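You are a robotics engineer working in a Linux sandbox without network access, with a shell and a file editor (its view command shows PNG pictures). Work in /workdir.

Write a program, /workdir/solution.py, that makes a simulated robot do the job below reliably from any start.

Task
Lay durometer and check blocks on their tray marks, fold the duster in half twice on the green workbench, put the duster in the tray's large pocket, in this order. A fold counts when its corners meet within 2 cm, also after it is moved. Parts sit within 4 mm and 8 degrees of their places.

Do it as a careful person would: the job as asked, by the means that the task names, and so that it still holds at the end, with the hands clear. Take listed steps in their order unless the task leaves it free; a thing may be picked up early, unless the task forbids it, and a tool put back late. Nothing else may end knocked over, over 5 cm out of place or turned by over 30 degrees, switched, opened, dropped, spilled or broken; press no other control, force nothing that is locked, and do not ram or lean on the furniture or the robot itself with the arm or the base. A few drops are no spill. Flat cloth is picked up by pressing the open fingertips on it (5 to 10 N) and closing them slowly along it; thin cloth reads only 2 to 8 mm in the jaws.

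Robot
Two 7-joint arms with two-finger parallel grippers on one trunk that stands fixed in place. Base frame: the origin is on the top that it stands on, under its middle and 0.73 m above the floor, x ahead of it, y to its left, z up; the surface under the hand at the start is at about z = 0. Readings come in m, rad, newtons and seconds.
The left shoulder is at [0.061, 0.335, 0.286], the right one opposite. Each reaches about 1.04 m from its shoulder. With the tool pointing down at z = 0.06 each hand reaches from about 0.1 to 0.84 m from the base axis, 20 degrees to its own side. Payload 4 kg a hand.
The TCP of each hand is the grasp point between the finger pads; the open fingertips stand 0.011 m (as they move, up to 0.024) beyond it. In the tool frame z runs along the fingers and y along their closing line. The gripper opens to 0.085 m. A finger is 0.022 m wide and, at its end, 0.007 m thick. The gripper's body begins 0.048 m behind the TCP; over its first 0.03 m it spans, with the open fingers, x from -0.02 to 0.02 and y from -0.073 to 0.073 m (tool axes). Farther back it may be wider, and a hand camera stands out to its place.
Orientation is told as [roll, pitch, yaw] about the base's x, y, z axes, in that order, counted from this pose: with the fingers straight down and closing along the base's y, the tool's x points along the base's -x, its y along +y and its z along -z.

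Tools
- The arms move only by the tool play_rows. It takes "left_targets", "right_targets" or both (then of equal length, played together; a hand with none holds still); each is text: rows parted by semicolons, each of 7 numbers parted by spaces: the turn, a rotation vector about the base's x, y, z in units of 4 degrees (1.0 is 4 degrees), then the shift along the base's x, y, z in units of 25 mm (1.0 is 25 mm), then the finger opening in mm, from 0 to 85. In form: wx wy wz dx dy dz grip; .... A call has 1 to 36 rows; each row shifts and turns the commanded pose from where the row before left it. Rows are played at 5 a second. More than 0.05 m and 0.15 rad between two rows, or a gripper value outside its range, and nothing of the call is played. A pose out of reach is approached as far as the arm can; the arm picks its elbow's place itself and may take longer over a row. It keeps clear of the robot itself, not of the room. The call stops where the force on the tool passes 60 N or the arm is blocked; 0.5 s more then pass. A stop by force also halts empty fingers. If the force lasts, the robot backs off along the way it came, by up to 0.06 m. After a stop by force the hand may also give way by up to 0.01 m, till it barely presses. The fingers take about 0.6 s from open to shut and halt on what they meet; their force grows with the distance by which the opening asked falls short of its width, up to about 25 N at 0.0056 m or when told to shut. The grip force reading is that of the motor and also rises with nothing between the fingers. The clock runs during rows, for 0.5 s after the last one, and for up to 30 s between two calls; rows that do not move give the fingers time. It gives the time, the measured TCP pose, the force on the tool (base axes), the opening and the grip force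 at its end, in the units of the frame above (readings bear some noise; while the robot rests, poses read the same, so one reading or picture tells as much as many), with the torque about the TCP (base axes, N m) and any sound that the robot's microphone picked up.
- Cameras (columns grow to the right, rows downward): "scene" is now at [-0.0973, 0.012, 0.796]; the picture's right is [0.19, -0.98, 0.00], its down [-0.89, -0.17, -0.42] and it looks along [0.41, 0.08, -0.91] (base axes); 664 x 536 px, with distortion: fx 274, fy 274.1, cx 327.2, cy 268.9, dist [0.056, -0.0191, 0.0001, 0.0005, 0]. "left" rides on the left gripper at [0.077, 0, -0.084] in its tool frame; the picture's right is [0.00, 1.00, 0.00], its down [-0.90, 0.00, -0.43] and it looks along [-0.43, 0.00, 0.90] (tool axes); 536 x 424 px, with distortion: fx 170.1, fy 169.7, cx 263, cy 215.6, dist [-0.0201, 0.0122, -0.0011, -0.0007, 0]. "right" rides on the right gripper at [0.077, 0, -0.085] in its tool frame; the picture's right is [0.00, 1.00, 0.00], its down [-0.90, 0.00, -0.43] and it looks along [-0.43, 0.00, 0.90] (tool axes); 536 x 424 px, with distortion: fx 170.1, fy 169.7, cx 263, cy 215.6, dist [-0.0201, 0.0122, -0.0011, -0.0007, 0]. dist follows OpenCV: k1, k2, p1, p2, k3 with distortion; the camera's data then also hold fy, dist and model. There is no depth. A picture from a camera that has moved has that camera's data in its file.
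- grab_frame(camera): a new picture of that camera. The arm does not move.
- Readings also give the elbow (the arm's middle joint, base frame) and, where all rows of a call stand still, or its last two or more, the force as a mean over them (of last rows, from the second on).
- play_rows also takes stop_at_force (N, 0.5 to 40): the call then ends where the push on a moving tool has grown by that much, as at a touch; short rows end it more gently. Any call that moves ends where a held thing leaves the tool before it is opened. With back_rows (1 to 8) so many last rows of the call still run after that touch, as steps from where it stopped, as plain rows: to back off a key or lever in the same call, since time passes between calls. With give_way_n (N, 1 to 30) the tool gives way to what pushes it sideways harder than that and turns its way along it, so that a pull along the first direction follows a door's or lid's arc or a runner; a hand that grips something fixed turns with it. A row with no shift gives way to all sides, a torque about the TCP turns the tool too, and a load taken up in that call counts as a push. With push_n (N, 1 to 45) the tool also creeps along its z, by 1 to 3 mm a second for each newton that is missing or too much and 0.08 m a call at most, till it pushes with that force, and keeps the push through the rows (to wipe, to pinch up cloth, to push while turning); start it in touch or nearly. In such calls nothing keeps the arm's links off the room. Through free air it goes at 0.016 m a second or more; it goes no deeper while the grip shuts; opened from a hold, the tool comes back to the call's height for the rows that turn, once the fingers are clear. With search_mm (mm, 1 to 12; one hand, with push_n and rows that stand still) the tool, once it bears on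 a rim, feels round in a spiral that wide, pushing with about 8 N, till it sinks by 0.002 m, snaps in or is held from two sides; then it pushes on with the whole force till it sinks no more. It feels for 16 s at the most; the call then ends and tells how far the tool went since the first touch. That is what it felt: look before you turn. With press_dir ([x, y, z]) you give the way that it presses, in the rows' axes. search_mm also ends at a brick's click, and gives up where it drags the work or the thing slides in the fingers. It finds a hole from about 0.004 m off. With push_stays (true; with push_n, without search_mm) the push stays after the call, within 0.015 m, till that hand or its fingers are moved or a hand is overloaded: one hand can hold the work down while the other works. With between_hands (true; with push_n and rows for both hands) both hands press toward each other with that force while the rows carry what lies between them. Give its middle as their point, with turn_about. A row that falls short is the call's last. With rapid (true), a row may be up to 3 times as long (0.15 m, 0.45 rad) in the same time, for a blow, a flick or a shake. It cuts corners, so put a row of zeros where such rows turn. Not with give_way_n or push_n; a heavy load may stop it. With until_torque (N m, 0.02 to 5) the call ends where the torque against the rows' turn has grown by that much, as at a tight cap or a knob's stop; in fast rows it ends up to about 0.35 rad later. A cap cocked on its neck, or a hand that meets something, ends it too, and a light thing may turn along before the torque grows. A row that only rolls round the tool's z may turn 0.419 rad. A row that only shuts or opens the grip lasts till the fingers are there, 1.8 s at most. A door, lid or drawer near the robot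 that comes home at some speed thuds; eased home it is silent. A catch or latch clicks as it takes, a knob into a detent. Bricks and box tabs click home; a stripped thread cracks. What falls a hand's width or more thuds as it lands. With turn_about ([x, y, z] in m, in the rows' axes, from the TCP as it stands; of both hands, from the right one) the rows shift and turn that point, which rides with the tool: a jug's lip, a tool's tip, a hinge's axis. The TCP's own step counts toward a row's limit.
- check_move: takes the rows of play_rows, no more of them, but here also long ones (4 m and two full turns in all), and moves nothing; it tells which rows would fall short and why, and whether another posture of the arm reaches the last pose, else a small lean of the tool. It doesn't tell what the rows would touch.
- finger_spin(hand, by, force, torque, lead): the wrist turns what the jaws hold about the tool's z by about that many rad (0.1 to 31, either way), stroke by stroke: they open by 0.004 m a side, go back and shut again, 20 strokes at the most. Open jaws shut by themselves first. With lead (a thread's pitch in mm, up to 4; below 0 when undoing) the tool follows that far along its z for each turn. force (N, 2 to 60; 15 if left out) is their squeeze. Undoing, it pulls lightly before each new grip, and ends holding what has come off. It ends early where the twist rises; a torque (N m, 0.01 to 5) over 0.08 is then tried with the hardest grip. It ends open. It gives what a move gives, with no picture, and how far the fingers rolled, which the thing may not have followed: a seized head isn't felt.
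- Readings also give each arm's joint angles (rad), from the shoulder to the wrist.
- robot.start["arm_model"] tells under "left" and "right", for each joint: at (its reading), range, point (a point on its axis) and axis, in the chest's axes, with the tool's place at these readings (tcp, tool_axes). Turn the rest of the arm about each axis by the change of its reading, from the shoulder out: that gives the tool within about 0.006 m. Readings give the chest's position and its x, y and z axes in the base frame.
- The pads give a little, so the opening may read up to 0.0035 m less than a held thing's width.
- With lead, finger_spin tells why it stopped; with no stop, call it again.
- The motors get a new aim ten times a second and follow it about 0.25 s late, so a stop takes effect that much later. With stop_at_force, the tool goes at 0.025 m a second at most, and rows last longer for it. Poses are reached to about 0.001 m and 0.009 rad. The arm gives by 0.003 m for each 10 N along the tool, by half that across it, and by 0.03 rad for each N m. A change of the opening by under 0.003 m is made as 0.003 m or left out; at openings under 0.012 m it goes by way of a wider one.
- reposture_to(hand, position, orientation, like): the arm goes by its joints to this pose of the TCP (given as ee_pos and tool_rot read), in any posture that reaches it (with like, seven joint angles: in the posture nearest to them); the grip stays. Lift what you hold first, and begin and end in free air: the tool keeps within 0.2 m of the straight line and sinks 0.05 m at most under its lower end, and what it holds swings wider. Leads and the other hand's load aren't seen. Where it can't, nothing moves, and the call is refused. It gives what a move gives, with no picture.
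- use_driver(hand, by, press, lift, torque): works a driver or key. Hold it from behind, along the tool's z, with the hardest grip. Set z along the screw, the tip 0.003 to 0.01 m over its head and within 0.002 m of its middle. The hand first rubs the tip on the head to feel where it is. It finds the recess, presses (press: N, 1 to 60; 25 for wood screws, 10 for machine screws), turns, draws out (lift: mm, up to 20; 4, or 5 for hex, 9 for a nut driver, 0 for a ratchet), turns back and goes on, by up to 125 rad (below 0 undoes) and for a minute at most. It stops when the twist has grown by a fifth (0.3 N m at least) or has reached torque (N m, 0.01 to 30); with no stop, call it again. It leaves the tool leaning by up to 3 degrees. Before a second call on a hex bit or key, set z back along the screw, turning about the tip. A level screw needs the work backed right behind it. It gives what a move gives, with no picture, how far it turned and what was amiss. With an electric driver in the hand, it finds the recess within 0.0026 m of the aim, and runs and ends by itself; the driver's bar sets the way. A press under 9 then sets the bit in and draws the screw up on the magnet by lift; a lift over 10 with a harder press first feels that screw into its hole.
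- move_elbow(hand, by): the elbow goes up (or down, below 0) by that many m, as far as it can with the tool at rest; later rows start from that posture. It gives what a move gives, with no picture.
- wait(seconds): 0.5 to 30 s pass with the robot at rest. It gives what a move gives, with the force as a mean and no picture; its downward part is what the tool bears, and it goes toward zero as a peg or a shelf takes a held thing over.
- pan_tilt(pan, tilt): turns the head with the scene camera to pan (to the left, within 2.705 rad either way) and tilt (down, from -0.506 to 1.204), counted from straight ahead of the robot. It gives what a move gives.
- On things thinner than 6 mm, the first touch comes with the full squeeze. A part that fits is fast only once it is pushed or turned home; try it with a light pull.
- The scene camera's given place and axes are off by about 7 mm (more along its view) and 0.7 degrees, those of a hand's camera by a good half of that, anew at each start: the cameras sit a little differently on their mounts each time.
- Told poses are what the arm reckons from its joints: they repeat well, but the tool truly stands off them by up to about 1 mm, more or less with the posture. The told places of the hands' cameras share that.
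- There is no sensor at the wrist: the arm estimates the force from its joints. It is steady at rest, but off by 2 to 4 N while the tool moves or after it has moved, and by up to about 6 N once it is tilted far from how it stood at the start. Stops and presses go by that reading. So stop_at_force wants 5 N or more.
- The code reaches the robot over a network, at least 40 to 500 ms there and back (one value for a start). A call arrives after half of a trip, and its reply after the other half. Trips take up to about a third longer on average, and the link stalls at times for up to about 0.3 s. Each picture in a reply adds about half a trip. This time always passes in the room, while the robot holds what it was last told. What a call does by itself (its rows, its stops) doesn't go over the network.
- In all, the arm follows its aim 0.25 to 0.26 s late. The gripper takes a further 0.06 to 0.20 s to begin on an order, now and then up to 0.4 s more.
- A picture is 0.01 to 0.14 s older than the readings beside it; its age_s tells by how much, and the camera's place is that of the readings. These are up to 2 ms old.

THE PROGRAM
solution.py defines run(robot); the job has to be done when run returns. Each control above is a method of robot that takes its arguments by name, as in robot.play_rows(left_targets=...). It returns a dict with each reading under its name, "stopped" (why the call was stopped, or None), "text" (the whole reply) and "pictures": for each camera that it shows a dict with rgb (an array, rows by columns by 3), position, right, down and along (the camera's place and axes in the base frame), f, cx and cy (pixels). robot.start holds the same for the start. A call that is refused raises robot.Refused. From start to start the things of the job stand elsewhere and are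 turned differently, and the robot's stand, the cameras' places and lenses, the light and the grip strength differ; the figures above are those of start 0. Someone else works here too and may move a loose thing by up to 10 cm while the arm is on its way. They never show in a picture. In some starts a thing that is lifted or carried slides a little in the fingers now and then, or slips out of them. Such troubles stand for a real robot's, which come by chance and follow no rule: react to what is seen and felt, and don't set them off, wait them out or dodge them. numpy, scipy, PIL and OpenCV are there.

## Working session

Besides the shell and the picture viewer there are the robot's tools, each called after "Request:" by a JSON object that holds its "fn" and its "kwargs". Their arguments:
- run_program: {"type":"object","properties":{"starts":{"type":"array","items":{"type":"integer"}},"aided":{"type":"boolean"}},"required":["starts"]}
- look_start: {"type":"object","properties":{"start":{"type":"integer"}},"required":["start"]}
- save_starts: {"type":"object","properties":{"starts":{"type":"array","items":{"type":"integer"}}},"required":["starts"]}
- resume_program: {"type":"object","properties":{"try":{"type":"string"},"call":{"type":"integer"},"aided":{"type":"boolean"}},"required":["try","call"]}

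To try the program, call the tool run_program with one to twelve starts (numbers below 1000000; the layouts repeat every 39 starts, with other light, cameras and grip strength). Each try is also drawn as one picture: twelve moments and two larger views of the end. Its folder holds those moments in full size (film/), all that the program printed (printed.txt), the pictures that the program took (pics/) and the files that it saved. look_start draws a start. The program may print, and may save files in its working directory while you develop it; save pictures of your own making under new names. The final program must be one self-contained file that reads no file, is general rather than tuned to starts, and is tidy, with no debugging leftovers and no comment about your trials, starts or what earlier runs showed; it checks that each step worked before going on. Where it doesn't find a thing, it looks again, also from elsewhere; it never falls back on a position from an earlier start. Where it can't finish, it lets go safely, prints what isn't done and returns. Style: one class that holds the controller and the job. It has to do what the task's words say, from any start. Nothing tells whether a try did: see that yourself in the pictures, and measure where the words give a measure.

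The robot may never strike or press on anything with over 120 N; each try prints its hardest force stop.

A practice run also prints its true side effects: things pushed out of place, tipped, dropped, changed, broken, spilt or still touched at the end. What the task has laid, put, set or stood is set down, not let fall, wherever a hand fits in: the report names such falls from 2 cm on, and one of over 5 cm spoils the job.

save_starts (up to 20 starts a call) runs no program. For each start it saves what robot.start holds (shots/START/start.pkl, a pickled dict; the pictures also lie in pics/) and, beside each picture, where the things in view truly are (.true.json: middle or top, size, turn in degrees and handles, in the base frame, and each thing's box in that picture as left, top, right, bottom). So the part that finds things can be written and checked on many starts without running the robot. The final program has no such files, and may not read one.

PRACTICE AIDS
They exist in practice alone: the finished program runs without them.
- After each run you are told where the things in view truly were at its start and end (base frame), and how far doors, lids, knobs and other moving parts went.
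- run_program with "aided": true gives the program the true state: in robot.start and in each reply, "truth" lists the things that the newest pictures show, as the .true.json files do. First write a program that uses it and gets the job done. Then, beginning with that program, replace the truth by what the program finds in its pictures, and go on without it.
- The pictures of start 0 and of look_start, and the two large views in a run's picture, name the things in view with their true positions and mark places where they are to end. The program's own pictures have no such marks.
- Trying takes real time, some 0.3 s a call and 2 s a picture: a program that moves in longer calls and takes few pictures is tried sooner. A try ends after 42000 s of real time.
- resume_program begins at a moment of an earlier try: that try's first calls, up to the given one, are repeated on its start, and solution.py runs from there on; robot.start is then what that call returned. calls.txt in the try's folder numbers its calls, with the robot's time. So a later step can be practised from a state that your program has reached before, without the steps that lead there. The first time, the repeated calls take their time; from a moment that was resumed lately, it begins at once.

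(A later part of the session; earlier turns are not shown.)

```bash
cd /workdir; cat src/a_head.py; cat src/i_job.py
```

```text
"""Lays the durometer and the check blocks on their marks, folds the duster twice and puts it into the tray's pocket.

Pictures are redrawn as maps of a level plane, in which things are measured. The parts go to their marks with the left
hand; the right one brings those that lie too far away. The duster is drawn out by its corners. For each fold it is slid
until two corners hang over the bench's far edge, where the fingers can take them by their faces without creasing them.
"""
import math
from collections import namedtuple

import cv2
import numpy as np
from scipy.optimize import least_squares
from scipy.spatial.transform import Rotation

PI = math.pi
HANDS = ("left", "right")
SENSE = {"left": 1, "right": -1}
DOWN = np.diag([-1.0, 1.0, -1.0])
UP = np.array([0.0, 0.0, 1.0])
LEVEL = np.zeros(2)

# The robot
SHOULDER = {"left": np.array([0.061, 0.335, 0.286]), "right": np.array([0.061, -0.335, 0.286])}
POSTS = np.array([[0.0, 0.0], [0.061, 0.335], [0.061, -0.335]])
UPPER_ARM, FOREARM, TOOL = 0.421, 0.314, 0.31
FINGERTIP = np.array([0.011, 0.007])
CAMERA_OFFSET = 0.077
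CRUISE, CARRY, STEEPEST = 0.11, 0.042, 0.87
PARKING = {"left": np.array([0.42, 0.44, 0.22]), "right": np.array([0.33, -0.60, 0.22])}

# The parts. Their own x runs along the label or from the dial to the foot; the jaws close across it.
# A block that has tumbled falls onto its next face once it is tipped by a certain angle. Of a part that leans on
# something only the rough place is known.
Shape = namedtuple("Shape", "length width height grip_along grip_height radius tipping")
BLOCK = Shape(0.030, 0.030, 0.020, 0.0, 0.0095, 0.022, 0.0)
ON_SIDE, UPSIDE_DOWN = BLOCK._replace(length=0.020, height=0.030, tipping=0.87), BLOCK._replace(tipping=1.25)
SHAPES = {"durometer": Shape(0.103, 0.026, 0.024, 0.011, 0.004, 0.057, 0.0), "yellow": BLOCK, "red": BLOCK, "blue": BLOCK}
BLOCKS = ("yellow", "red", "blue")
ASKEW = {"durometer": Shape(0.103, 0.026, 0.04, 0.0, 0.004, 0.07, 0.0),
         **dict.fromkeys(BLOCKS, Shape(0.036, 0.036, 0.04, 0.0, 0.004, 0.03, 0.0))}
DIAL_RADIUS, DIAL_OFFSET = 0.023, 0.0265

# The tray. Its x runs along the row of marks and its y from the marks to the pocket.
TRAY_HALF = np.array([0.125, 0.155])
POCKET_FLOOR, RECESS_FLOOR, FOAM, RIM = 0.008, 0.011, 0.017, 0.03
MARKS = {"durometer": (-0.055, -0.107), "yellow": (0.020, -0.107), "red": (0.0585, -0.107), "blue": (0.097, -0.107)}
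POCKET, POCKET_HALF = np.array([0.0, 0.043]), np.array([0.117, 0.104])

# The duster. To be spread it is held by a pleat, which the jaws gather from an opening (mm): NIP as a rule, TOP for
# the upper of two layers. To be folded it is slid so far that it overhangs the bench, and clamped by its faces: the
# fingers come in from its sides, at a SLANT from the vertical, with a CLEARANCE from the bench, and take a BITE of it.
# The hem of a single layer droops, so it overhangs least, and by another length at each attempt. The packet overhangs
# most, so that its inner layers are caught too.
SIDE = 0.33
NIP, TOP = 52.0, 40.0
HEM_OVERHANGS, STRIP_OVERHANG, PACKET_OVERHANG = (0.021, 0.018, 0.024), 0.026, 0.032
SLANT, SPLAY, CLEARANCE, BITE = 1.05, 0.1, 0.015, 0.024
FAR_LEFT, NEAR_LEFT, NEAR_RIGHT, FAR_RIGHT = range(4)

# Ranges of hue, saturation and value in pictures balanced so that the bench has BENCH_RGB.
BENCH_RGB = np.array([0.53, 0.59, 0.43])
COLOURS = {
    "green": ((62, 115), (0.13, 0.50), (0.20, 2.0)),
    "orange": ((17, 37), (0.62, 1.0), (0.12, 2.0)),
    "yellow": ((40, 76), (0.55, 1.0), (0.22, 2.0)),
    "red": ((-15, 18), (0.50, 1.0), (0.12, 2.0)),
    "blue": ((190, 240), (0.25, 1.0), (0.10, 2.0)),
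    "teal": ((124, 190), (0.15, 1.0), (0.10, 0.6)),
    "white": ((-60, 300), (0.0, 0.33), (0.55, 2.0)),
    "dark": ((-60, 300), (0.0, 1.0), (0.0, 0.40)),
}

View = namedtuple("View", "rgb place axes lens")
Plan = namedtuple("Plan", "grid rgb hsv seen step")
Place = namedtuple("Place", "point angle base shape", defaults=[None])
Grasp = namedtuple("Grasp", "hand yaw pitch width final")
Hold = namedtuple("Hold", "hand name shape width pitch offset turn")
Corner = namedtuple("Corner", "tip inward angle blunt")
Pinch = namedtuple("Pinch", "anchor outward yaw opening heel", defaults=[0.0])
Flank = namedtuple("Flank", "y curled")
Clamp = namedtuple("Clamp", "y span")
Sheet = namedtuple("Sheet", "edge middle half angle corners")


def wrap(angle, period=2 * PI):
    return (angle + period / 2) % period - period / 2


def unit(vector):
    vector = np.asarray(vector, float)
    return vector / max(np.linalg.norm(vector), 1e-9)


def distance(a, b):
    return np.linalg.norm(np.asarray(a)[..., :2] - np.asarray(b)[..., :2], axis=-1)


def heading(vector):
    return math.atan2(vector[1], vector[0])


def towards(angle):
    return np.array([math.cos(angle), math.sin(angle)])


def normal(vector):
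    return np.array([-vector[1], vector[0]])


def frame(angle):
    """Rows: the two level axes of something that is turned by this angle."""
    return np.array([towards(angle), normal(towards(angle))])


def at(point, z):
    return np.array([point[0], point[1], z])


def outside(points, corners):
    """About how far the points lie outside the convex hull of the corners; below 0 inside."""
    corners = np.asarray(corners)
    hull = corners[cv2.convexHull(corners.astype(np.float32), returnPoints=False)[:, 0]]
    sides = np.roll(hull, -1, axis=0) - hull
    normals = np.stack([sides[:, 1], -sides[:, 0]], 1) / np.maximum(np.linalg.norm(sides, axis=1), 1e-9)[:, None]
    return (np.asarray(points)[..., :2] @ normals.T - (hull * normals).sum(1)).max(-1)


def rectangle(centre, half, angle):
    return centre + (np.array([[1, 1], [-1, 1], [-1, -1], [1, -1]]) * half) @ frame(angle)


def tip_depth(opening):
    """How far the fingertips stand beyond the TCP at this opening (mm)."""
    return 0.024 - 0.013 * (opening / 85.0) ** 2.3


def attitude(yaw, tilt):
    """Tool axes for a turn about the vertical followed by a lean (a level rotation vector)."""
    return (Rotation.from_rotvec([tilt[0], tilt[1], 0]) * Rotation.from_rotvec([0, 0, yaw])).as_matrix() @ DOWN


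def way(position=None, yaw=None, grip=None, tilt=None):
    """A waypoint. What is left out stays as it is; the lean is then the least that reaches."""
    return position, yaw, grip, tilt


def project(view, points):
    """The pixels at which points of the base frame appear."""
    local = (points - view.place) @ view.axes.T
    depth = np.maximum(local[..., 2], 1e-3)
    x, y = np.clip(local[..., 0] / depth, -2.5, 2.5), np.clip(local[..., 1] / depth, -2.5, 2.5)
    fx, fy, cx, cy, k1, k2, p1, p2, k3 = view.lens
    r2 = x * x + y * y
    radial = 1 + r2 * (k1 + r2 * (k2 + r2 * k3))
    pixels = np.stack([fx * (x * radial + 2 * p1 * x * y + p2 * (r2 + 2 * x * x)) + cx,
                       fy * (y * radial + 2 * p2 * x * y + p1 * (r2 + 2 * y * y)) + cy], -1)
    return np.where((r2 < 3.6)[..., None], pixels, -1.0)


def along_ray(view, points, z_from, z_to):
    """Where the lines of sight through points at one height pass another height."""
    return view.place[:2] + (points - view.place[:2]) * (view.place[2] - z_to) / (view.place[2] - z_from)


def plan_view(view, centre, half, z, step):
    """The picture redrawn as a map of the level plane at height z."""
    half = np.broadcast_to(half, 2)
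    xs, ys = (centre[k] + np.arange(-half[k], half[k], step) for k in (0, 1))
    grid = np.stack(np.meshgrid(xs, ys, indexing="ij"), -1)
    pixels = project(view, np.dstack([grid, np.full(grid.shape[:2], z)])).astype(np.float32)
    rgb = cv2.remap(view.rgb, pixels, None, cv2.INTER_LINEAR)
    hsv = cv2.cvtColor(rgb, cv2.COLOR_RGB2HSV)
    hsv[..., 0] = (hsv[..., 0] + 60) % 360 - 60
    seen = ((pixels > 1) & (pixels < np.array(view.rgb.shape[1::-1]) - 2)).all(-1)
    return Plan(grid, rgb, hsv, seen, step)


def coloured(plan, *colours):
    mask = np.zeros_like(plan.seen)
    for colour in colours:
        low, high = np.array(COLOURS[colour]).T
        mask |= ((plan.hsv >= low) & (plan.hsv <= high)).all(-1)
    return mask & plan.seen


def grown(plan, mask, by):
    """The mask widened by a length, or narrowed if that is below 0."""
    size = 2 * max(1, round(abs(by) / plan.step)) + 1
    kernel = cv2.getStructuringElement(cv2.MORPH_ELLIPSE, (size, size))
    return (cv2.dilate if by > 0 else cv2.erode)(mask.astype(np.uint8), kernel) > 0


def opened(plan, mask, by):
    return grown(plan, grown(plan, mask, -by), by)


def closed(plan, mask, by):
    return grown(plan, grown(plan, mask, by), -by)


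def patches(plan, mask, least, most=np.inf):
    """The connected patches of a mask whose area lies between the limits, holes filled, largest first."""
    contours = cv2.findContours(mask.astype(np.uint8), cv2.RETR_EXTERNAL, cv2.CHAIN_APPROX_NONE)[0]
    areas = [(cv2.contourArea(contour) + len(contour) / 2) * plan.step ** 2 for contour in contours]
    return [cv2.drawContours(np.zeros(mask.shape, np.uint8), contours, int(k), 1, -1) > 0
            for k in np.argsort(areas)[::-1] if least <= areas[k] <= most]


def contour(plan, patch):
    """The points along the patch's edge, in order."""
    longest = max(cv2.findContours(patch.astype(np.uint8), cv2.RETR_EXTERNAL, cv2.CHAIN_APPROX_NONE)[0], key=len)
    return plan.grid[longest[:, 0, 1], longest[:, 0, 0]]


def rim(plan, patch):
    return patch & ~grown(plan, patch, -plan.step)


def share_around(plan, patch, mask, near=0.003, far=0.010):
    """Which share of the patch's surroundings the mask covers."""
    return mask[grown(plan, patch, far) & ~grown(plan, patch, near)].mean()


def main_axis(points, weights=None):
    return np.linalg.eigh(np.cov(points.T, aweights=weights))[1][:, 1]


def share(edge):
    """Which share of the spread duster's area an outline encloses."""
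    return cv2.contourArea(edge.astype(np.float32)) / SIDE ** 2


def sheet_of(edge):
    """The rectangle that fits an outline best. Its corners run from far left by near left to far right."""
    middle, sides, degrees = cv2.minAreaRect(edge.astype(np.float32))
    quarters = round(degrees / 90)
    fit = least_squares(lambda x: outside(edge, rectangle(x[:2], x[2:4], x[4])),
                        [*middle, *np.roll(sides, quarters) / 2, math.radians(degrees - 90 * quarters)],
                        x_scale=[1, 1, 1, 1, 6], loss="cauchy", f_scale=0.002).x
    middle, half, angle = fit[:2], fit[2:4], fit[4]
    return Sheet(edge, middle, half, angle, [Corner(tip, towards(angle + (2 * k - 3) * PI / 4), PI / 2, distance(edge, tip).min())
                                             for k, tip in enumerate(rectangle(middle, half, angle))])


def tip_of(points, inward):
    """The middle of the points that lie least far in this direction."""
    tip = points[points @ inward < (points @ inward).min() + 0.002].mean(0)
    return tip - inward * (tip @ inward - (points @ inward).min())


def is_pointed(edge, tip):
    """Whether the outline runs out in a point here, which it doesn't where a corner is tucked under."""
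    run = np.roll(edge, -distance(edge, tip).argmin(), axis=0)
    first, second = (unit(side[np.argmax(distance(side, run[0]) > 0.02)] - run[0]) for side in (run, run[::-1]))
    return first @ second > -0.55


def corner_of(edge, guess, inward, reach=0.06):
    """The corner of an outline near the guess, with the angle of its flanks and how far the tip falls short of their crossing."""
    near = np.flatnonzero(distance(edge, guess) < reach)
    if len(near) == 0:
        return None
    for _ in range(3):
        index = near[(edge[near] @ inward).argmin()]
        flanks = []
        for sense in (1, -1):
            run = np.roll(edge, -index, axis=0)[::sense]
            lengths = np.maximum.accumulate(distance(run, edge[index]))
            flank = run[(lengths > 0.022) & (lengths < 0.075)]
            if len(flank) < 5:
                return None
            axis = main_axis(flank)
            flanks.append((flank.mean(0), axis * np.sign(axis @ (flank.mean(0) - edge[index]))))
        (first, along_first), (second, along_second) = flanks
        inward = unit(along_first + along_second)
    tip = tip_of(edge[near], inward)
    crossing = first + along_first * np.linalg.lstsq(np.array([along_first, -along_second]).T, second - first, rcond=None)[0][0]
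    return Corner(tip, inward, math.acos(np.clip(along_first @ along_second, -1, 1)), distance(tip, crossing))


def sharp_corners(edge):
    """The square and pointed corners of an outline."""
    polygon = cv2.approxPolyDP(edge.astype(np.float32), 0.006, True)[:, 0]
    corners = []
    for before, point, after in zip(np.roll(polygon, 1, axis=0), polygon, np.roll(polygon, -1, axis=0)):
        inward = unit(unit(before - point) + unit(after - point))
        corner = corner_of(edge, point, inward, 0.02) if inward @ (edge.mean(0) - point) > 0 else None
        if corner and is_sharp(corner, 2.0) and all(distance(corner.tip, other.tip) > 0.03 for other in corners):
            corners.append(corner)
    return corners


def is_sharp(corner, slack=1.0):
    return abs(corner.angle - PI / 2) < 0.2 * slack and corner.blunt < 0.007 * slack


def far_corners(sheet):
    """The far corners of a duster that lies spread and about square to the bench. None if it doesn't."""
    corners = dict(zip(HANDS, sheet.corners[::3]))
    spread = share(sheet.edge) > 0.8 and abs(sheet.angle) < 0.3 and 2 * sheet.half[1] > SIDE - 0.018
    return corners if spread and all(corner.blunt < 0.04 for corner in corners.values()) else None


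def flat_tips(edge, guesses, slack):
    """The tips of the two corners, if they lie flat enough and with a straight side between them."""
    corners = {hand: corner_of(edge, guess.tip, guess.inward) for hand, guess in guesses.items()}
    if all(corner and is_sharp(corner, 1.5 * slack) and corner.blunt + guesses[hand].blunt < 0.018 * slack
           for hand, corner in corners.items()):
        tips = {hand: (corner.tip + guesses[hand].tip) / 2 for hand, corner in corners.items()}
        return tips if distance(*tips.values()) > SIDE - 0.018 else None
    return None


def creasing(view, edge, z, tips):
    """How far the darkest line inside an outline near these tips, of a wrinkle or of a layer's edge, stands out from the grain."""
    plan = plan_view(view, edge.mean(0), np.ptp(edge, axis=0) / 2 + 0.02, z, 0.001)
    shade, inside, lines = np.log(plan.rgb[..., 1] + 0.01), outside(plan.grid, edge) < -0.011, []
    shade = np.minimum(shade, np.percentile(shade[inside], 70))
    for angle in np.arange(0, PI, PI / 12):
        along, across = np.tensordot(frame(angle), np.mgrid[-16:17, -16:17], 1)
        bands = [np.exp(-(along / 9) ** 2 - ((across - aside) / 1.6) ** 2) for aside in (-5, 0, 5)]
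        before, line, after = (cv2.filter2D(shade, -1, band / band.sum()) for band in bands)
        lines.append(np.minimum(before, after) - line)
    lines, near = np.max(lines, axis=0), np.min([distance(plan.grid, tip) for tip in tips], axis=0) < 0.09
    return lines[inside & near].max() / max(np.percentile(lines[inside], 90), 0.018)


def straight_sides(edge):
    """Pairs of corners with a straight edge between them, of which one is pointed, and that edge's length."""
    steps, sides = np.arange(0.01, SIDE, 0.01), []
    for corner in sharp_corners(edge):
        for sense in (1, -1):
            flank = towards(heading(corner.inward) + sense * corner.angle / 2)
            for reach in (0.14, 0.22):
                flank = unit(edge[distance(edge, corner.tip + reach * flank).argmin()] - corner.tip)
            gaps = distance((corner.tip + steps[:, None] * flank)[:, None], edge).min(1)
            length = steps[np.argmax(np.append(gaps[:-1] > 0.012, True))]
            inward, end = towards(heading(flank) - sense * 3 * PI / 4), corner.tip + SIDE * flank
            tip = edge[distance(edge, end).argmin()]
            sides.append((corner, Corner(tip, inward, PI / 2, distance(tip, end)), length))
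    return sides


def clamp_path(sweep, curled):
    """How a hand comes onto a corner: how far its lower fingertip is out from the bench, in from the side and up, and the opening.

    Fingers that sweep outwards as they rise straighten a drooping hem, which they would else tuck under. They would fold
    over a corner that curls up, so there the lower finger stays down until the upper one has pressed the corner flat.
    """
    inside, low = BITE * math.sin(SLANT), -0.038 - sweep
    if curled:
        return [(0.0, -0.03, 0.05, 70.0), (0.0, -0.02, -0.031, 70.0), (0.0, 0.011, -0.031, 70.0), (0.0, inside, -0.02, 44.0),
                (0.002, inside, -0.016, 28.0), (0.005, inside, -0.01, 14.0), (0.005, BITE, 0.0, 0.0)]
    return [(0.0, -0.03, 0.05, 70.0), (0.0, -0.02, low, 70.0), (0.0, inside + 3 * sweep, low, 70.0),
            (0.0, inside + 3 * sweep, -0.036, 70.0), (sweep, inside, -0.014, 60.0), (sweep, inside, -0.004, 44.0),
            (0.0, inside, -0.002, 28.0), (0.0, inside, -0.001, 14.0), (0.0, BITE, 0.0, 0.0)]


class Setback(Exception):
    """A step did not work out as it should."""


TROUBLES = (Setback, ValueError, IndexError, cv2.error)



    # --------------------------------------------------------------- the job

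    def put_away(self):
        self.find_far_edge()
        for attempt, overhang in enumerate(3 * HEM_OVERHANGS):
            tips = self.spread_out()
            try:
                self.shift_sheet(tips, overhang)
                self.fold_sheet(0.012 + 0.002 * attempt)
                self.turn_strip(self.folded(0.12, SIDE, 0.2, [FAR_LEFT, FAR_RIGHT]))
                self.fold_strip()
                self.find_tray_by_parts()
                self.turn_packet(self.folded(0.22, SIDE / 2, 0.15, [NEAR_LEFT]))
                return self.lift_in()
            except TROUBLES as setback:
                print("duster: %s" % setback)
                self.put_down()
        raise Setback("its folds did not come out right")

    def run(self):
        steps = [(self.survey, "finding the things"), (self.lay_parts, "laying the parts on their marks"),
                 (self.put_away, "folding the duster and putting it into the pocket")]
        try:
            while steps:
                steps[0][0]()
                steps.pop(0)
        except (*TROUBLES, self.robot.Refused) as setback:
            print("Not done: %s (%s)" % ("; ".join(words for _, words in steps), setback))
            if any(self.has_cloth(hand) for hand in HANDS) and not self.hold:
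                self.put_down()
            self.recover()
        self.travel(self.parking(*HANDS))


def run(robot):
    Job(robot).run()
```

Request:
{"fn": "run_program", "kwargs": {"starts": [2035,2044,2053,2061,2069,2081]}}

```text
start 2035: the program ran to its end; ended at 1693 s after 807 calls; force stops 0; side effects: none; picture: runs/072_start2035/film.png
truly, at the start (base frame, m): dial durometer middle [0.422, -0.378, 0.012], turned -93.0 degrees; check block middle [0.534, -0.198, 0.01], turned 164.0 degrees; check block middle [0.218, -0.328, 0.01], turned 52.0 degrees; check block middle [0.478, -0.198, 0.01], turned -149.0 degrees; duster middle [0.397, -0.001, 0.017], its own corners [[0.485, -0.051, 0.027], [0.494, 0.058, 0.018], [0.374, 0.154, 0.001], [0.355, -0.081, 0.001]], 36% lying open; green workbench top [0.27, 0.083, 0.0], turned 90.0 degrees; tray's large pocket top [0.367, 0.345, 0.008], turned 90.0 degrees; wooden kit tray middle [0.41, 0.345, 0.015], turned 90.0 degrees
truly, at the end (base frame, m): dial durometer middle [0.518, 0.29, 0.023], turned 90.0 degrees; check block middle [0.517, 0.366, 0.021], turned 90.0 degrees; check block middle [0.517, 0.404, 0.021], turned 90.0 degrees; check block middle [0.517, 0.441, 0.021], turned 90.0 degrees; duster middle [0.366, -0.108, 0.012], its own corners [[0.332, -0.028, 0.001], [0.331, -0.117, 0.002], [0.226, -0.05, 0.009], [0.393, -0.017, 0.012]], 25% lying open; green workbench top [0.27, 0.083, 0.0], turned 90.0 degrees; tray's large pocket top [0.367, 0.345, 0.008], turned 90.0 degrees; wooden kit tray middle [0.41, 0.345, 0.015], turned 90.0 degrees
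truly, parts that move: stapler arm turns from 0 (shut) to 9 (open) degrees: -0 at the start, -0 to -0 on the way, -0 at the end
durometer: it is not in the fingers
durometer: it does not go into its recess
yellow: it is not in the fingers
red: it is not in the fingers
red: it is not in the fingers
blue: it is not in the fingers
blue: it is not in the fingers
blue: the hand does not get to it
blue: the hand does not get to it
blue: the hand did not get there
blue: the hand does not get to it
blue: it was lost from sight
blue: the hand does not get to it
blue: it was lost from sight
blue: the hand did not get there
blue: the fingers missed it
blue: it was lost from sight
duster: it is not in sight
duster: the fingers did not get onto it
duster: the fingers did not get onto it
duster: it is not in sight
duster: the fingers did not get onto it
duster: the fingers did not get onto it
duster: the fingers did not get onto it
duster: it is not in sight
duster: the fingers did not get onto it
duster: it is not in sight
duster: the fingers did not get onto it
duster: its corner is not where it was expected
duster: the fingers did not get onto it
duster: it is not in sight
duster: the fingers did not get onto it
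duster: the fingers did not get onto it
duster: it is not in sight
duster: it is not in sight
duster: the fingers did not get onto it
duster: the fingers did not get onto it
duster: the fingers did not get onto it
duster: the fingers did not get onto it
duster: it is not in sight
duster: it is not in sight
Not done: folding the duster and putting it into the pocket (the duster is not spread out)

start 2044: the program ran to its end; ended at 491 s after 210 calls; force stops 0; side effects: none; picture: runs/072_start2044/film.png
truly, at the start (base frame, m): dial durometer middle [0.479, -0.152, 0.012], turned -123.0 degrees; check block middle [0.438, -0.333, 0.01], turned 144.0 degrees; check block middle [0.304, -0.264, 0.01], turned 24.0 degrees; check block middle [0.152, -0.265, 0.01], turned -49.0 degrees; duster middle [0.359, -0.047, 0.021], its own corners [[0.448, -0.062, 0.024], [0.357, 0.031, 0.001], [0.38, 0.03, 0.038], [0.35, -0.183, 0.001]], 25% lying open; green workbench top [0.22, 0.033, 0.0], turned 90.0 degrees; tray's large pocket top [0.317, 0.295, 0.008], turned 90.0 degrees; wooden kit tray middle [0.36, 0.295, 0.015], turned 90.0 degrees
truly, at the end (base frame, m): dial durometer middle [0.468, 0.252, 0.023], turned 91.0 degrees; check block middle [0.467, 0.326, 0.021], turned 91.0 degrees; check block middle [0.466, 0.364, 0.021], turned 92.0 degrees; check block middle [0.464, 0.402, 0.021], turned 91.0 degrees; duster middle [0.323, 0.298, 0.012], its own corners [[0.402, 0.375, 0.009], [0.397, 0.379, 0.009], [0.4, 0.377, 0.013], [0.395, 0.374, 0.013]], 25% lying open; green workbench top [0.22, 0.033, 0.0], turned 90.0 degrees; tray's large pocket top [0.317, 0.302, 0.008], turned 91.0 degrees; wooden kit tray middle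 [0.36, 0.303, 0.015], turned 91.0 degrees
truly, parts that move: stapler arm turns from 0 (shut) to 9 (open) degrees: -0 at the start, -0 to -0 on the way, -0 at the end

start 2053: the program ran to its end; ended at 522 s after 239 calls; force stops 0; side effects: none; picture: runs/072_start2053/film.png
truly, at the start (base frame, m): dial durometer middle [0.489, -0.342, 0.012], turned 23.0 degrees; check block middle [0.538, -0.211, 0.01], turned -134.0 degrees; check block middle [0.237, -0.142, 0.01], turned 72.0 degrees; check block middle [0.58, -0.286, 0.01], turned 168.0 degrees; duster middle [0.393, -0.009, 0.02], its own corners [[0.476, -0.036, 0.031], [0.423, 0.062, 0.001], [0.368, 0.119, 0.001], [0.347, -0.108, 0.003]], 26% lying open; green workbench top [0.27, 0.083, 0.0], turned 90.0 degrees; tray's large pocket top [0.367, 0.345, 0.008], turned 90.0 degrees; wooden kit tray middle [0.41, 0.345, 0.015], turned 90.0 degrees
truly, at the end (base frame, m): dial durometer middle [0.517, 0.29, 0.023], turned 89.0 degrees; check block middle [0.517, 0.366, 0.021], turned 90.0 degrees; check block middle [0.517, 0.403, 0.021], turned 90.0 degrees; check block middle [0.517, 0.442, 0.021], turned 90.0 degrees; duster middle [0.371, 0.346, 0.015], its own corners [[0.352, 0.278, 0.009], [0.444, 0.426, 0.011], [0.447, 0.427, 0.009], [0.453, 0.425, 0.009]], 25% lying open; green workbench top [0.27, 0.083, 0.0], turned 90.0 degrees; tray's large pocket top [0.367, 0.345, 0.008], turned 90.0 degrees; wooden kit tray middle [0.41, 0.345, 0.015], turned 90.0 degrees
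truly, parts that move: stapler arm turns from 0 (shut) to 9 (open) degrees: -0 at the start, -0 to -0 on the way, -0 at the end
red: it is not in the fingers
blue: the fingers missed it

start 2061: the program ran to its end; ended at 647 s after 327 calls; force stops 0; side effects: none; picture: runs/072_start2061/film.png
truly, at the start (base frame, m): dial durometer middle [0.34, -0.356, 0.012], turned 116.0 degrees; check block middle [0.439, -0.26, 0.01], turned -27.0 degrees; check block middle [0.257, -0.219, 0.01], turned 22.0 degrees; check block middle [0.439, -0.337, 0.01], turned -144.0 degrees; duster middle [0.297, -0.008, 0.021], its own corners [[0.395, -0.012, 0.018], [0.337, 0.088, 0.022], [0.319, 0.066, 0.004], [0.282, -0.119, 0.001]], 25% lying open; green workbench top [0.17, 0.083, 0.0], turned 90.0 degrees; tray's large pocket top [0.267, 0.345, 0.008], turned 90.0 degrees; wooden kit tray middle [0.31, 0.345, 0.015], turned 90.0 degrees
truly, at the end (base frame, m): dial durometer middle [0.418, 0.29, 0.023], turned 90.0 degrees; check block middle [0.418, 0.365, 0.021], turned 90.0 degrees; check block middle [0.418, 0.404, 0.021], turned 90.0 degrees; check block middle [0.417, 0.441, 0.021], turned 90.0 degrees; duster middle [0.274, 0.341, 0.017], its own corners [[0.347, 0.425, 0.015], [0.344, 0.422, 0.014], [0.311, 0.305, 0.009], [0.35, 0.418, 0.016]], 24% lying open; green workbench top [0.17, 0.083, 0.0], turned 90.0 degrees; tray's large pocket top [0.267, 0.345, 0.008], turned 90.0 degrees; wooden kit tray middle [0.31, 0.345, 0.015], turned 90.0 degrees
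yellow: it is not in the fingers
yellow: it is not in the fingers
duster: it does not lie still
duster: its lower corners do not lie flat

start 2069: the program ran to its end; ended at 513 s after 255 calls; force stops 0; side effects: none; picture: runs/072_start2069/film.png
truly, at the start (base frame, m): dial durometer middle [0.191, -0.134, 0.012], turned -142.0 degrees; check block middle [0.419, -0.275, 0.01], turned 104.0 degrees; check block middle [0.329, -0.188, 0.01], turned -104.0 degrees; check block middle [0.33, -0.252, 0.01], turned -56.0 degrees; duster middle [0.338, 0.043, 0.019], its own corners [[0.427, 0.015, 0.016], [0.369, 0.114, 0.001], [0.335, 0.111, 0.022], [0.277, -0.044, 0.001]], 27% lying open; green workbench top [0.22, 0.132, 0.0], turned 90.0 degrees; tray's large pocket top [0.317, 0.395, 0.008], turned 90.0 degrees; wooden kit tray middle [0.36, 0.395, 0.015], turned 90.0 degrees
truly, at the end (base frame, m): dial durometer middle [0.468, 0.339, 0.023], turned 90.0 degrees; check block middle [0.467, 0.415, 0.021], turned 91.0 degrees; check block middle [0.467, 0.453, 0.021], turned 90.0 degrees; check block middle [0.466, 0.491, 0.021], turned 90.0 degrees; duster middle [0.318, 0.39, 0.012], its own corners [[0.392, 0.47, 0.011], [0.397, 0.47, 0.012], [0.395, 0.468, 0.014], [0.396, 0.468, 0.011]], 26% lying open; green workbench top [0.22, 0.132, 0.0], turned 90.0 degrees; tray's large pocket top [0.317, 0.395, 0.008], turned 90.0 degrees; wooden kit tray middle [0.36, 0.395, 0.015], turned 90.0 degrees
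truly, parts that move: stapler arm turns from 0 (shut) to 9 (open) degrees: -0 at the start, -0 to -0 on the way, -0 at the end
red: it is not in the fingers
blue: it is not in the fingers

start 2081: the program ran to its end; ended at 692 s after 297 calls; force stops 0; side effects: none; picture: runs/072_start2081/film.png
truly, at the start (base frame, m): dial durometer middle [0.415, -0.364, 0.012], turned -81.0 degrees; check block middle [0.394, -0.274, 0.01], turned 26.0 degrees; check block middle [0.168, -0.395, 0.01], turned -73.0 degrees; check block middle [0.347, -0.456, 0.01], turned 66.0 degrees; duster middle [0.378, -0.036, 0.021], its own corners [[0.463, -0.039, 0.008], [0.362, 0.07, 0.002], [0.31, 0.082, 0.006], [0.411, -0.123, 0.001]], 29% lying open; green workbench top [0.22, 0.033, 0.0], turned 90.0 degrees; tray's large pocket top [0.317, 0.295, 0.008], turned 90.0 degrees; wooden kit tray middle [0.36, 0.295, 0.015], turned 90.0 degrees
truly, at the end (base frame, m): dial durometer middle [0.468, 0.242, 0.023], turned 90.0 degrees; check block middle [0.467, 0.317, 0.021], turned 91.0 degrees; check block middle [0.467, 0.356, 0.021], turned 90.0 degrees; check block middle [0.466, 0.392, 0.021], turned 90.0 degrees; duster middle [0.319, 0.299, 0.011], its own corners [[0.388, 0.383, 0.009], [0.386, 0.38, 0.009], [0.396, 0.377, 0.017], [0.394, 0.38, 0.016]], 26% lying open; green workbench top [0.22, 0.033, 0.0], turned 90.0 degrees; tray's large pocket top [0.317, 0.296, 0.008], turned 90.0 degrees; wooden kit tray middle [0.36, 0.296, 0.015], turned 90.0 degrees
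truly, parts that move: stapler arm turns from 0 (shut) to 9 (open) degrees: -0 at the start, -0 to -0 on the way, -0 at the end
durometer: the fingers missed it
duster: its lower corners do not lie flat
```

```bash
cd /workdir; cat src/f_cloth.py src/g_unfold.py
```

```text
    # ----------------------------------------------------- seeing the duster

    def outline(self, view, near, reach, step):
        """The points along the edge of the duster, as far as it shows on the bench, in order."""
        plan = plan_view(view, near, reach, 0.001, step)
        tray = np.vstack([self.tray_outline(), along_ray(view, self.tray_outline(), RIM, 0.0)])
        red, green, blue = np.moveaxis(plan.rgb, -1, 0)
        cloth = ((green < 0.78 * red) & (red > 0.12) | (blue < 0.6 * green) & (red > 0.5)) & plan.seen
        cloth &= (outside(plan.grid, tray) > 4 * step) & (outside(plan.grid, self.bench) < 0.1)
        orange = coloured(plan, "orange", "yellow")
        for patch in patches(plan, opened(plan, cloth, step), 0.001):
            if orange[patch].mean() > 0.5:
                return contour(plan, patch)
        raise Setback("it is not in sight")

    def outline_in_tray(self, view):
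        """The outline of the duster where it lies on the tray's wood, which is less pure in colour. None if it doesn't."""
        plan = plan_view(view, self.in_tray(POCKET), 0.2, 0.015, 0.0015)
        red, green, blue = np.moveaxis(cv2.blur(plan.rgb, (3, 3)), -1, 0)
        cloth = opened(plan, (blue < 0.32 * red) & (green < 0.78 * red) & (red > 0.5), 0.003)
        for patch in patches(plan, opened(plan, closed(plan, cloth, 0.006), 0.009), 0.004):
            if outside(plan.grid[patch], self.pocket_outline()).min() < -0.06:
                return contour(plan, patch)
        return None

    def whole_outline(self):
        return self.outline(self.look("scene"), (0.35, self.bench[:, 1].mean()), (0.36, 0.62), 0.003)

    def sheet(self, near, height=0.29):
        """The duster as the right hand sees it from above."""
        for _ in range(3):
            edge = self.outline(self.look_at("right", near, height, PI, 0.057), near, 0.32, 0.0015)
            middle = (edge.min(0) + edge.max(0)) / 2
            if distance(middle, near) < 0.04:
                break
            near = middle
        return sheet_of(edge)

    def locate(self):
        self.travel(self.parking(*HANDS))
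        edge = self.outline_in_tray(self.look("scene"))
        if edge is not None:
            self.fetch(edge)
        return self.sheet(self.whole_outline().mean(0))

    def corner_yaw(self, hand, corner):
        return self.yaw_for(hand, corner.tip, heading(corner.inward) + (PI if hand == "right" else -PI) / 2, 2 * PI)

    def examine(self, guesses):
        """Looks at a corner from right above it with each of the hands."""
        corners = {}
        for _ in range(3):
            self.travel({hand: self.viewpoint(hand, guess.tip, 0.1, self.corner_yaw(hand, guess))
                         for hand, guess in guesses.items()})
            for hand, guess in guesses.items():
                corner = corner_of(self.outline(self.look(hand), guess.tip, 0.15, 0.001), guess.tip, guess.inward)
                if corner is None:
                    raise Setback("its corner is not where it was expected")
                corners[hand] = corner if corner.inward @ guess.inward > 0.85 else corner._replace(inward=guess.inward)
            guesses = {hand: corners[hand] for hand, guess in guesses.items() if distance(corners[hand].tip, guess.tip) > 0.035}
            if not guesses:
                return corners
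        raise Setback("it does not lie still")

    # --------------------------------------------------- fingers on the cloth

    def jaws(self, hand, pinch, opening, height):
        """The waypoint with the fingertips at this height and the inner finger on its anchor, towards which the hand heels."""
        tilt = self.lean(hand, at(pinch.anchor + pinch.outward * pinch.opening / 4000, 0.02), normal(towards(pinch.yaw)))
        tilt = tilt - pinch.heel * normal(pinch.outward)
        axes = attitude(pinch.yaw, tilt)
        height += self.support(pinch.anchor) + np.abs(axes[2, :2]) @ (FINGERTIP + (0.0, opening / 2000))
        tips = at(pinch.anchor + pinch.outward * opening / 2000, height)
        return way(tips - axes[:, 2] * tip_depth(opening), pinch.yaw, opening, tilt)

    def press(self, pinches, above, start=None):
        """Sets the fingertips on the cloth, and tells the heights to aim at for a steady pressure."""
        self.move({hand: [self.jaws(hand, pinch, pinch.opening if start is None else start, height)
                          for height in (above, min(above, 0.01), -0.001)]
                   for hand, pinch in pinches.items()}, step=[0.045, 0.03, 0.006], hold=1)
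        if self.state["stopped"] or any(distance(self.position(hand), self.aim[hand]) > 0.008 for hand in pinches):
            raise Setback("the fingers did not get onto it")
        return {hand: self.position(hand)[2] - self.aim[hand][2] - 0.004 for hand in pinches}

    def gather(self, pinches, heights):
        """Closes the pressing fingers, so that a pleat rises between them."""
        self.move({hand: [self.jaws(hand, pinch, opening, heights[hand]) for opening in np.linspace(pinch.opening, 14, 8)]
                   + [self.jaws(hand, pinch, 0, heights[hand] + 0.001)] for hand, pinch in pinches.items()}, pressing=True, hold=2)

    def has_cloth(self, hand):
        return self.grip[hand] == 0 and self.width(hand) > 0.0007

    def check_cloth(self, *hands):
        if not all(self.has_cloth(hand) for hand in hands):
            raise Setback("it is not in the fingers")

    def take_corners(self, guesses, doubled=False):
        """Pinches a corner with each of the hands, and again where the hold is thin or takes both layers of a doubled duster."""
        styles = dict.fromkeys(guesses, (0.056, NIP))
        for last in (False, True):
            pinches = {hand: Pinch(corner.tip + styles[hand][0] * corner.inward, -corner.inward,
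                                   self.corner_yaw(hand, corner), styles[hand][1])
                       for hand, corner in self.examine({hand: guesses[hand] for hand in styles}).items()}
            self.gather(pinches, self.press(pinches, 0.04))
            styles = {hand: (0.064, NIP) for hand in pinches if self.width(hand) < 0.0013}
            styles.update({hand: (0.059, TOP) for hand in pinches if doubled and self.width(hand) > 0.0023})
            if last or not styles:
                break
            self.spread({hand: pinches[hand] for hand in styles})
        self.check_cloth(*guesses)

    def spread(self, pinches, above=0.002, start=0.0):
        """Opens the fingers while they press on the cloth, which smooths the pleat between them, and lifts them."""
        heights = self.press(pinches, above, start)
        count = round(max(pinch.opening - start for pinch in pinches.values()) / 6)
        self.move({hand: [self.jaws(hand, pinch, opening, heights[hand])
                          for opening in np.linspace(max(start, 14), pinch.opening, count)]
                   for hand, pinch in pinches.items()}, pressing=True, hold=2)
        for _ in range(2):
            if self.move({hand: [self.jaws(hand, pinch, pinch.opening, height) for height in (0.012, 0.06)]
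                          for hand, pinch in pinches.items()}):
                break

    def smooth(self, guesses):
        """The inner fingers hold the duster well inside the corners, while the outer ones stroke it lightly towards the tips."""
        self.spread({hand: Pinch(corner.tip + 0.062 * corner.inward, -corner.inward, self.corner_yaw(hand, corner), 85.0, 0.035)
                     for hand, corner in self.examine(guesses).items()}, 0.04, 14.0)

    def unhand(self, *hands, opening=22.0):
        """Opens the fingers where they are and lifts them off."""
        poses = {hand: self.pose(hand) for hand in hands}
        self.move({hand: [way(grip=opening)] + [way(pose[:3] + rise * UP, tilt=pose[4:]) for rise in (0.003, 0.015, 0.07)]
                   for hand, pose in poses.items()}, step=0.03)

    def fingertips(self, hand):
        pose = self.pose(hand)
        return pose[:3] + attitude(pose[3], pose[4:])[:, 2] * tip_depth(1000 * self.width(hand))

    def held(self, points, height, yaws=None):
        """Waypoints for hands that hold the cloth, with the fingertips over these points."""
        goals = {}
        for hand, point in points.items():
            tilt = self.lean(hand, at(point, height + tip_depth(0)))
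            goals[hand] = way(at(point, height) - attitude(0.0, tilt)[:, 2] * tip_depth(0), yaws and yaws[hand], None, tilt)
        return goals

    def convey(self, *stations, step=0.035, **options):
        """Takes the cloth through the stations, and checks that it is still held."""
        self.move({hand: [station[hand] for station in stations] for hand in stations[0]}, step=step, **options)
        if self.state["stopped"]:
            raise Setback("the hands were stopped")
        self.check_cloth(*stations[0])

    def abreast(self, x, y, span):
        return {"left": np.array([x, y + span / 2]), "right": np.array([x, y - span / 2])}

    def span(self):
        return distance(self.fingertips("left"), self.fingertips("right"))

    def tauten(self, most):
        """Draws the hands apart until the cloth between them is taut, and tells at what distance it just hangs slack."""
        apart = at(unit((self.position("left") - self.position("right"))[:2]), 0.0) * (most - self.span()) / 2
        self.move({hand: way(self.position(hand) + SENSE[hand] * apart, tilt=self.pose(hand)[4:]) for hand in HANDS},
                  step=0.0025, stop_at_force=6)
        self.check_cloth(*HANDS)
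        return self.span() - 0.006

    def hang(self, y, span, height, yaws=None):
        """Lifts the duster clear of the bench, with the hands side by side."""
        self.convey(self.held({hand: self.fingertips(hand)[:2] for hand in HANDS}, 0.06),
                    self.held(self.abreast(0.42, y, span), height, yaws))

    def over_edge(self, y, span, length):
        """Stations that draw the hanging duster in over the bench's far edge, so that no corner tucks itself under."""
        return [self.held(self.abreast(self.far_edge + ahead, y, span), height)
                for ahead, height in ((0.04, length + 0.05), (0.04, 0.8 * length - 0.01), (-0.08, 0.55 * length))]

    def put_down(self):
        """Lays whatever the hands still hold of the duster on the bench, and frees them."""
        holders = [hand for hand in HANDS if self.has_cloth(hand)]
        idle = [hand for hand in HANDS if hand not in holders]
        if idle:
            self.unhand(*idle, opening=50.0)
            self.travel(self.parking(*idle))
        if holders:
            points = self.abreast(0.32, self.workplace(), min(self.span() - 0.02, 0.24) if len(holders) == 2 else 0.0)
            points = {hand: points[hand] for hand in holders}
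            height = max(self.fingertips(hand)[2] for hand in holders) + 0.05
            stations = [self.held({hand: point + (ahead, 0.0) for hand, point in points.items()}, z)
                        for ahead, z in ((0.08, height), (0.0, 0.02))]
            self.move({hand: [way(self.position(hand) + 0.05 * UP, tilt=self.pose(hand)[4:])]
                       + [station[hand] for station in stations] for hand in holders}, step=0.035)
            self.unhand(*holders, opening=50.0)

    # ------------------------------------------------------------- unfolding

    def workplace(self):
        """The line beside the tray along which the duster is spread and folded."""
        return min(self.tray_side() - 0.215, -0.03)

    def bother(self, hand, spot):
        """How hard it is for the hand to pinch here; from 1 on it can't."""
        return (30 * self.strain(hand, at(spot, 0.02), LEVEL) + (distance(spot, POSTS[0]) < 0.16) + (spot[0] > self.far_edge - 0.04)
                + (outside(spot, self.tray_outline()) < 0.045))

    def fetch(self, edge):
        """Lifts the duster out of the tray's pocket and lays it on the bench."""
        spots = (edge + edge.mean(0)) / 2
        spot = spots[distance(spots, self.in_tray(POCKET)).argmin()]
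        pinches = {"left": Pinch(spot, LEVEL, self.yaw_for("left", spot, PI), NIP)}
        self.travel({"left": self.jaws("left", pinches["left"], NIP, 0.1)})
        self.gather(pinches, self.press(pinches, 0.07))
        self.convey(self.held({"left": spot}, 0.3))
        self.put_down()
        self.travel(self.parking("left"))

    def trail(self, edge, liking):
        """The right hand drags the heap out by the point of its edge that is liked best. Gives the corner that trails."""
        inwards = np.array([unit(edge.mean(0) - point) for point in edge])
        spots = edge + 0.025 * inwards
        best = np.argmax([like - self.bother("right", spot) for like, spot in zip(liking, spots)])
        pinches = {"right": Pinch(spots[best], LEVEL, self.yaw_for("right", spots[best], heading(inwards[best]) + PI / 2), NIP)}
        self.travel({"right": self.jaws("right", pinches["right"], NIP, 0.1), **self.parking("left")})
        self.gather(pinches, self.press(pinches, 0.07))
        start = np.array([0.36, min(self.tray_side() + 0.02, 0.12)])
        end = np.array([0.36, max(start[1] - 0.5, -0.42)])
        yaw = {"right": self.yaw_for("right", start, PI, 2 * PI)}
        self.convey(self.held({"right": spots[best]}, 0.12), self.held({"right": start}, 0.46, yaw), hold=3)
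        self.convey(self.held({"right": (start + end) / 2}, 0.25), self.held({"right": end}, 0.02))
        edge = self.whole_outline()
        tip = edge[distance(edge, end).argmax()]
        return Corner(tip, unit(end - tip), 0.0, 0.0)

    def draw_out(self, edge):
        """Drags the heap out, if need be again by its end, until it is long enough for two hands."""
        liking = distance(edge, edge.mean(0))
        for _ in range(3):
            end = self.trail(edge, liking)
            if distance(end.tip, self.fingertips("right")) > 0.275:
                return end
            self.unhand("right", opening=50.0)
            edge = self.sheet(end.tip + 0.1 * end.inward, 0.22).edge
            liking = -distance(edge, end.tip)
        raise Setback("it does not draw out")

    def drape(self, end):
        """The left hand takes the trailing corner too, and both lay the duster out. The right one takes the next corner."""
        self.take_corners({"left": end})
        left = np.array([min(self.far_edge - 0.31, 0.25), min(self.tray_side() - 0.07, 0.06)])
        self.hang(left[1] - 0.15, self.span() - 0.01, 0.34)
        span = self.tauten(0.43) - 0.004
        lag = min(0.31 - left[0], span / 2)
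        line = unit((lag, -math.sqrt(span ** 2 - lag ** 2)))
        self.convey(*self.over_edge(left[1] - span / 2, span, 0.26), self.held({"left": left, "right": left + span * line}, 0.02))
        self.unhand("right", opening=40.0)
        near = left + 0.18 * (line + normal(line))
        self.travel({"right": self.viewpoint("right", near, 0.22, PI, 0.057)})
        edge = self.outline(self.look("right"), near, 0.3, 0.0015)
        apex = edge[(edge @ normal(line) - (distance(edge, left) > SIDE - 0.01)).argmax()]
        if distance(apex, left) < 0.2:
            raise Setback("no other corner shows")
        self.take_corners({"right": Corner(apex, -normal(line), 0.0, 0.0)}, doubled=span > 0.355)

    def lay_flat(self, span=None):
        """The hands hold two corners of a side. They hang the duster up and lay it down towards the robot."""
        y, near = self.workplace(), min(self.far_edge - 0.33, 0.25)
        self.hang(y, span or 0.2, 0.35, {hand: self.yaw_for(hand, (0.35, y), SENSE[hand] * PI / 4, 2 * PI) for hand in HANDS})
        span = span or self.tauten(0.256)
        self.convey(*self.over_edge(y, span, SIDE - 0.035), self.held(self.abreast(near + 0.06, y, span), 0.04),
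                    self.held(self.abreast(near, y, span), 0.015))
        self.unhand(*HANDS, opening=30.0)
        return self.sheet(np.array([near + SIDE / 2 - 0.035, y]))

    def best_side(self, edge):
        """The two corners by which the duster is best taken next, if any show."""
        options = []
        for first, second, length in straight_sides(edge):
            corners = dict(zip(HANDS, (first, second) if normal(second.tip - first.tip) @ first.inward < 0 else (second, first)))
            cost = 10 * second.blunt + 3 * (SIDE - length)
            for hand, corner in corners.items():
                twist = abs(self.corner_yaw(hand, corner) - self.easy_yaw(hand, corner.tip))
                cost += 2 * self.bother(hand, corner.tip + 0.04 * corner.inward) + 0.1 * twist + (twist > 2.2)
            options.append((cost + 2 * (corners["left"].tip[1] < corners["right"].tip[1]), corners))
        cost, corners = min(options, key=lambda option: option[0], default=(np.inf, None))
        return corners if cost < 1.4 else None

    def spread_out(self):
        """Gets the duster to lie spread and square to the bench, and gives the tips of its far corners."""
        sheet, turns, smoothed = None, 0, False
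        for _ in range(24):
            try:
                sheet = sheet or self.locate()
                far = far_corners(sheet)
                tips = far and flat_tips(sheet.edge, far, 1.7 + 0.1 * turns if smoothed else 1.0)
                corners = self.best_side(sheet.edge) if share(sheet.edge) > 0.42 + 0.12 * min(turns, 3) else None
                if far and sheet.edge[:, 0].max() > self.far_edge - 0.003:
                    self.shift_sheet({hand: corner.tip for hand, corner in far.items()}, -0.03)
                    sheet = self.sheet(sheet.middle)
                elif tips:
                    return tips
                elif far and not smoothed:
                    smoothed = True
                    self.smooth(far)
                    sheet = self.sheet(sheet.middle)
                elif corners:
                    self.take_corners(corners, doubled=share(sheet.edge) < 0.6)
                    span = min(self.span() - 0.003, 0.25) if self.span() > 0.24 else None
                    sheet, turns, smoothed = self.lay_flat(span), turns + 1, False
                else:
                    self.drape(self.draw_out(sheet.edge))
                    sheet, turns, smoothed = self.lay_flat(), 0, False
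            except TROUBLES as setback:
                print("duster: %s" % setback)
                self.put_down()
                sheet = None
        raise Setback("the duster is not spread out")
```

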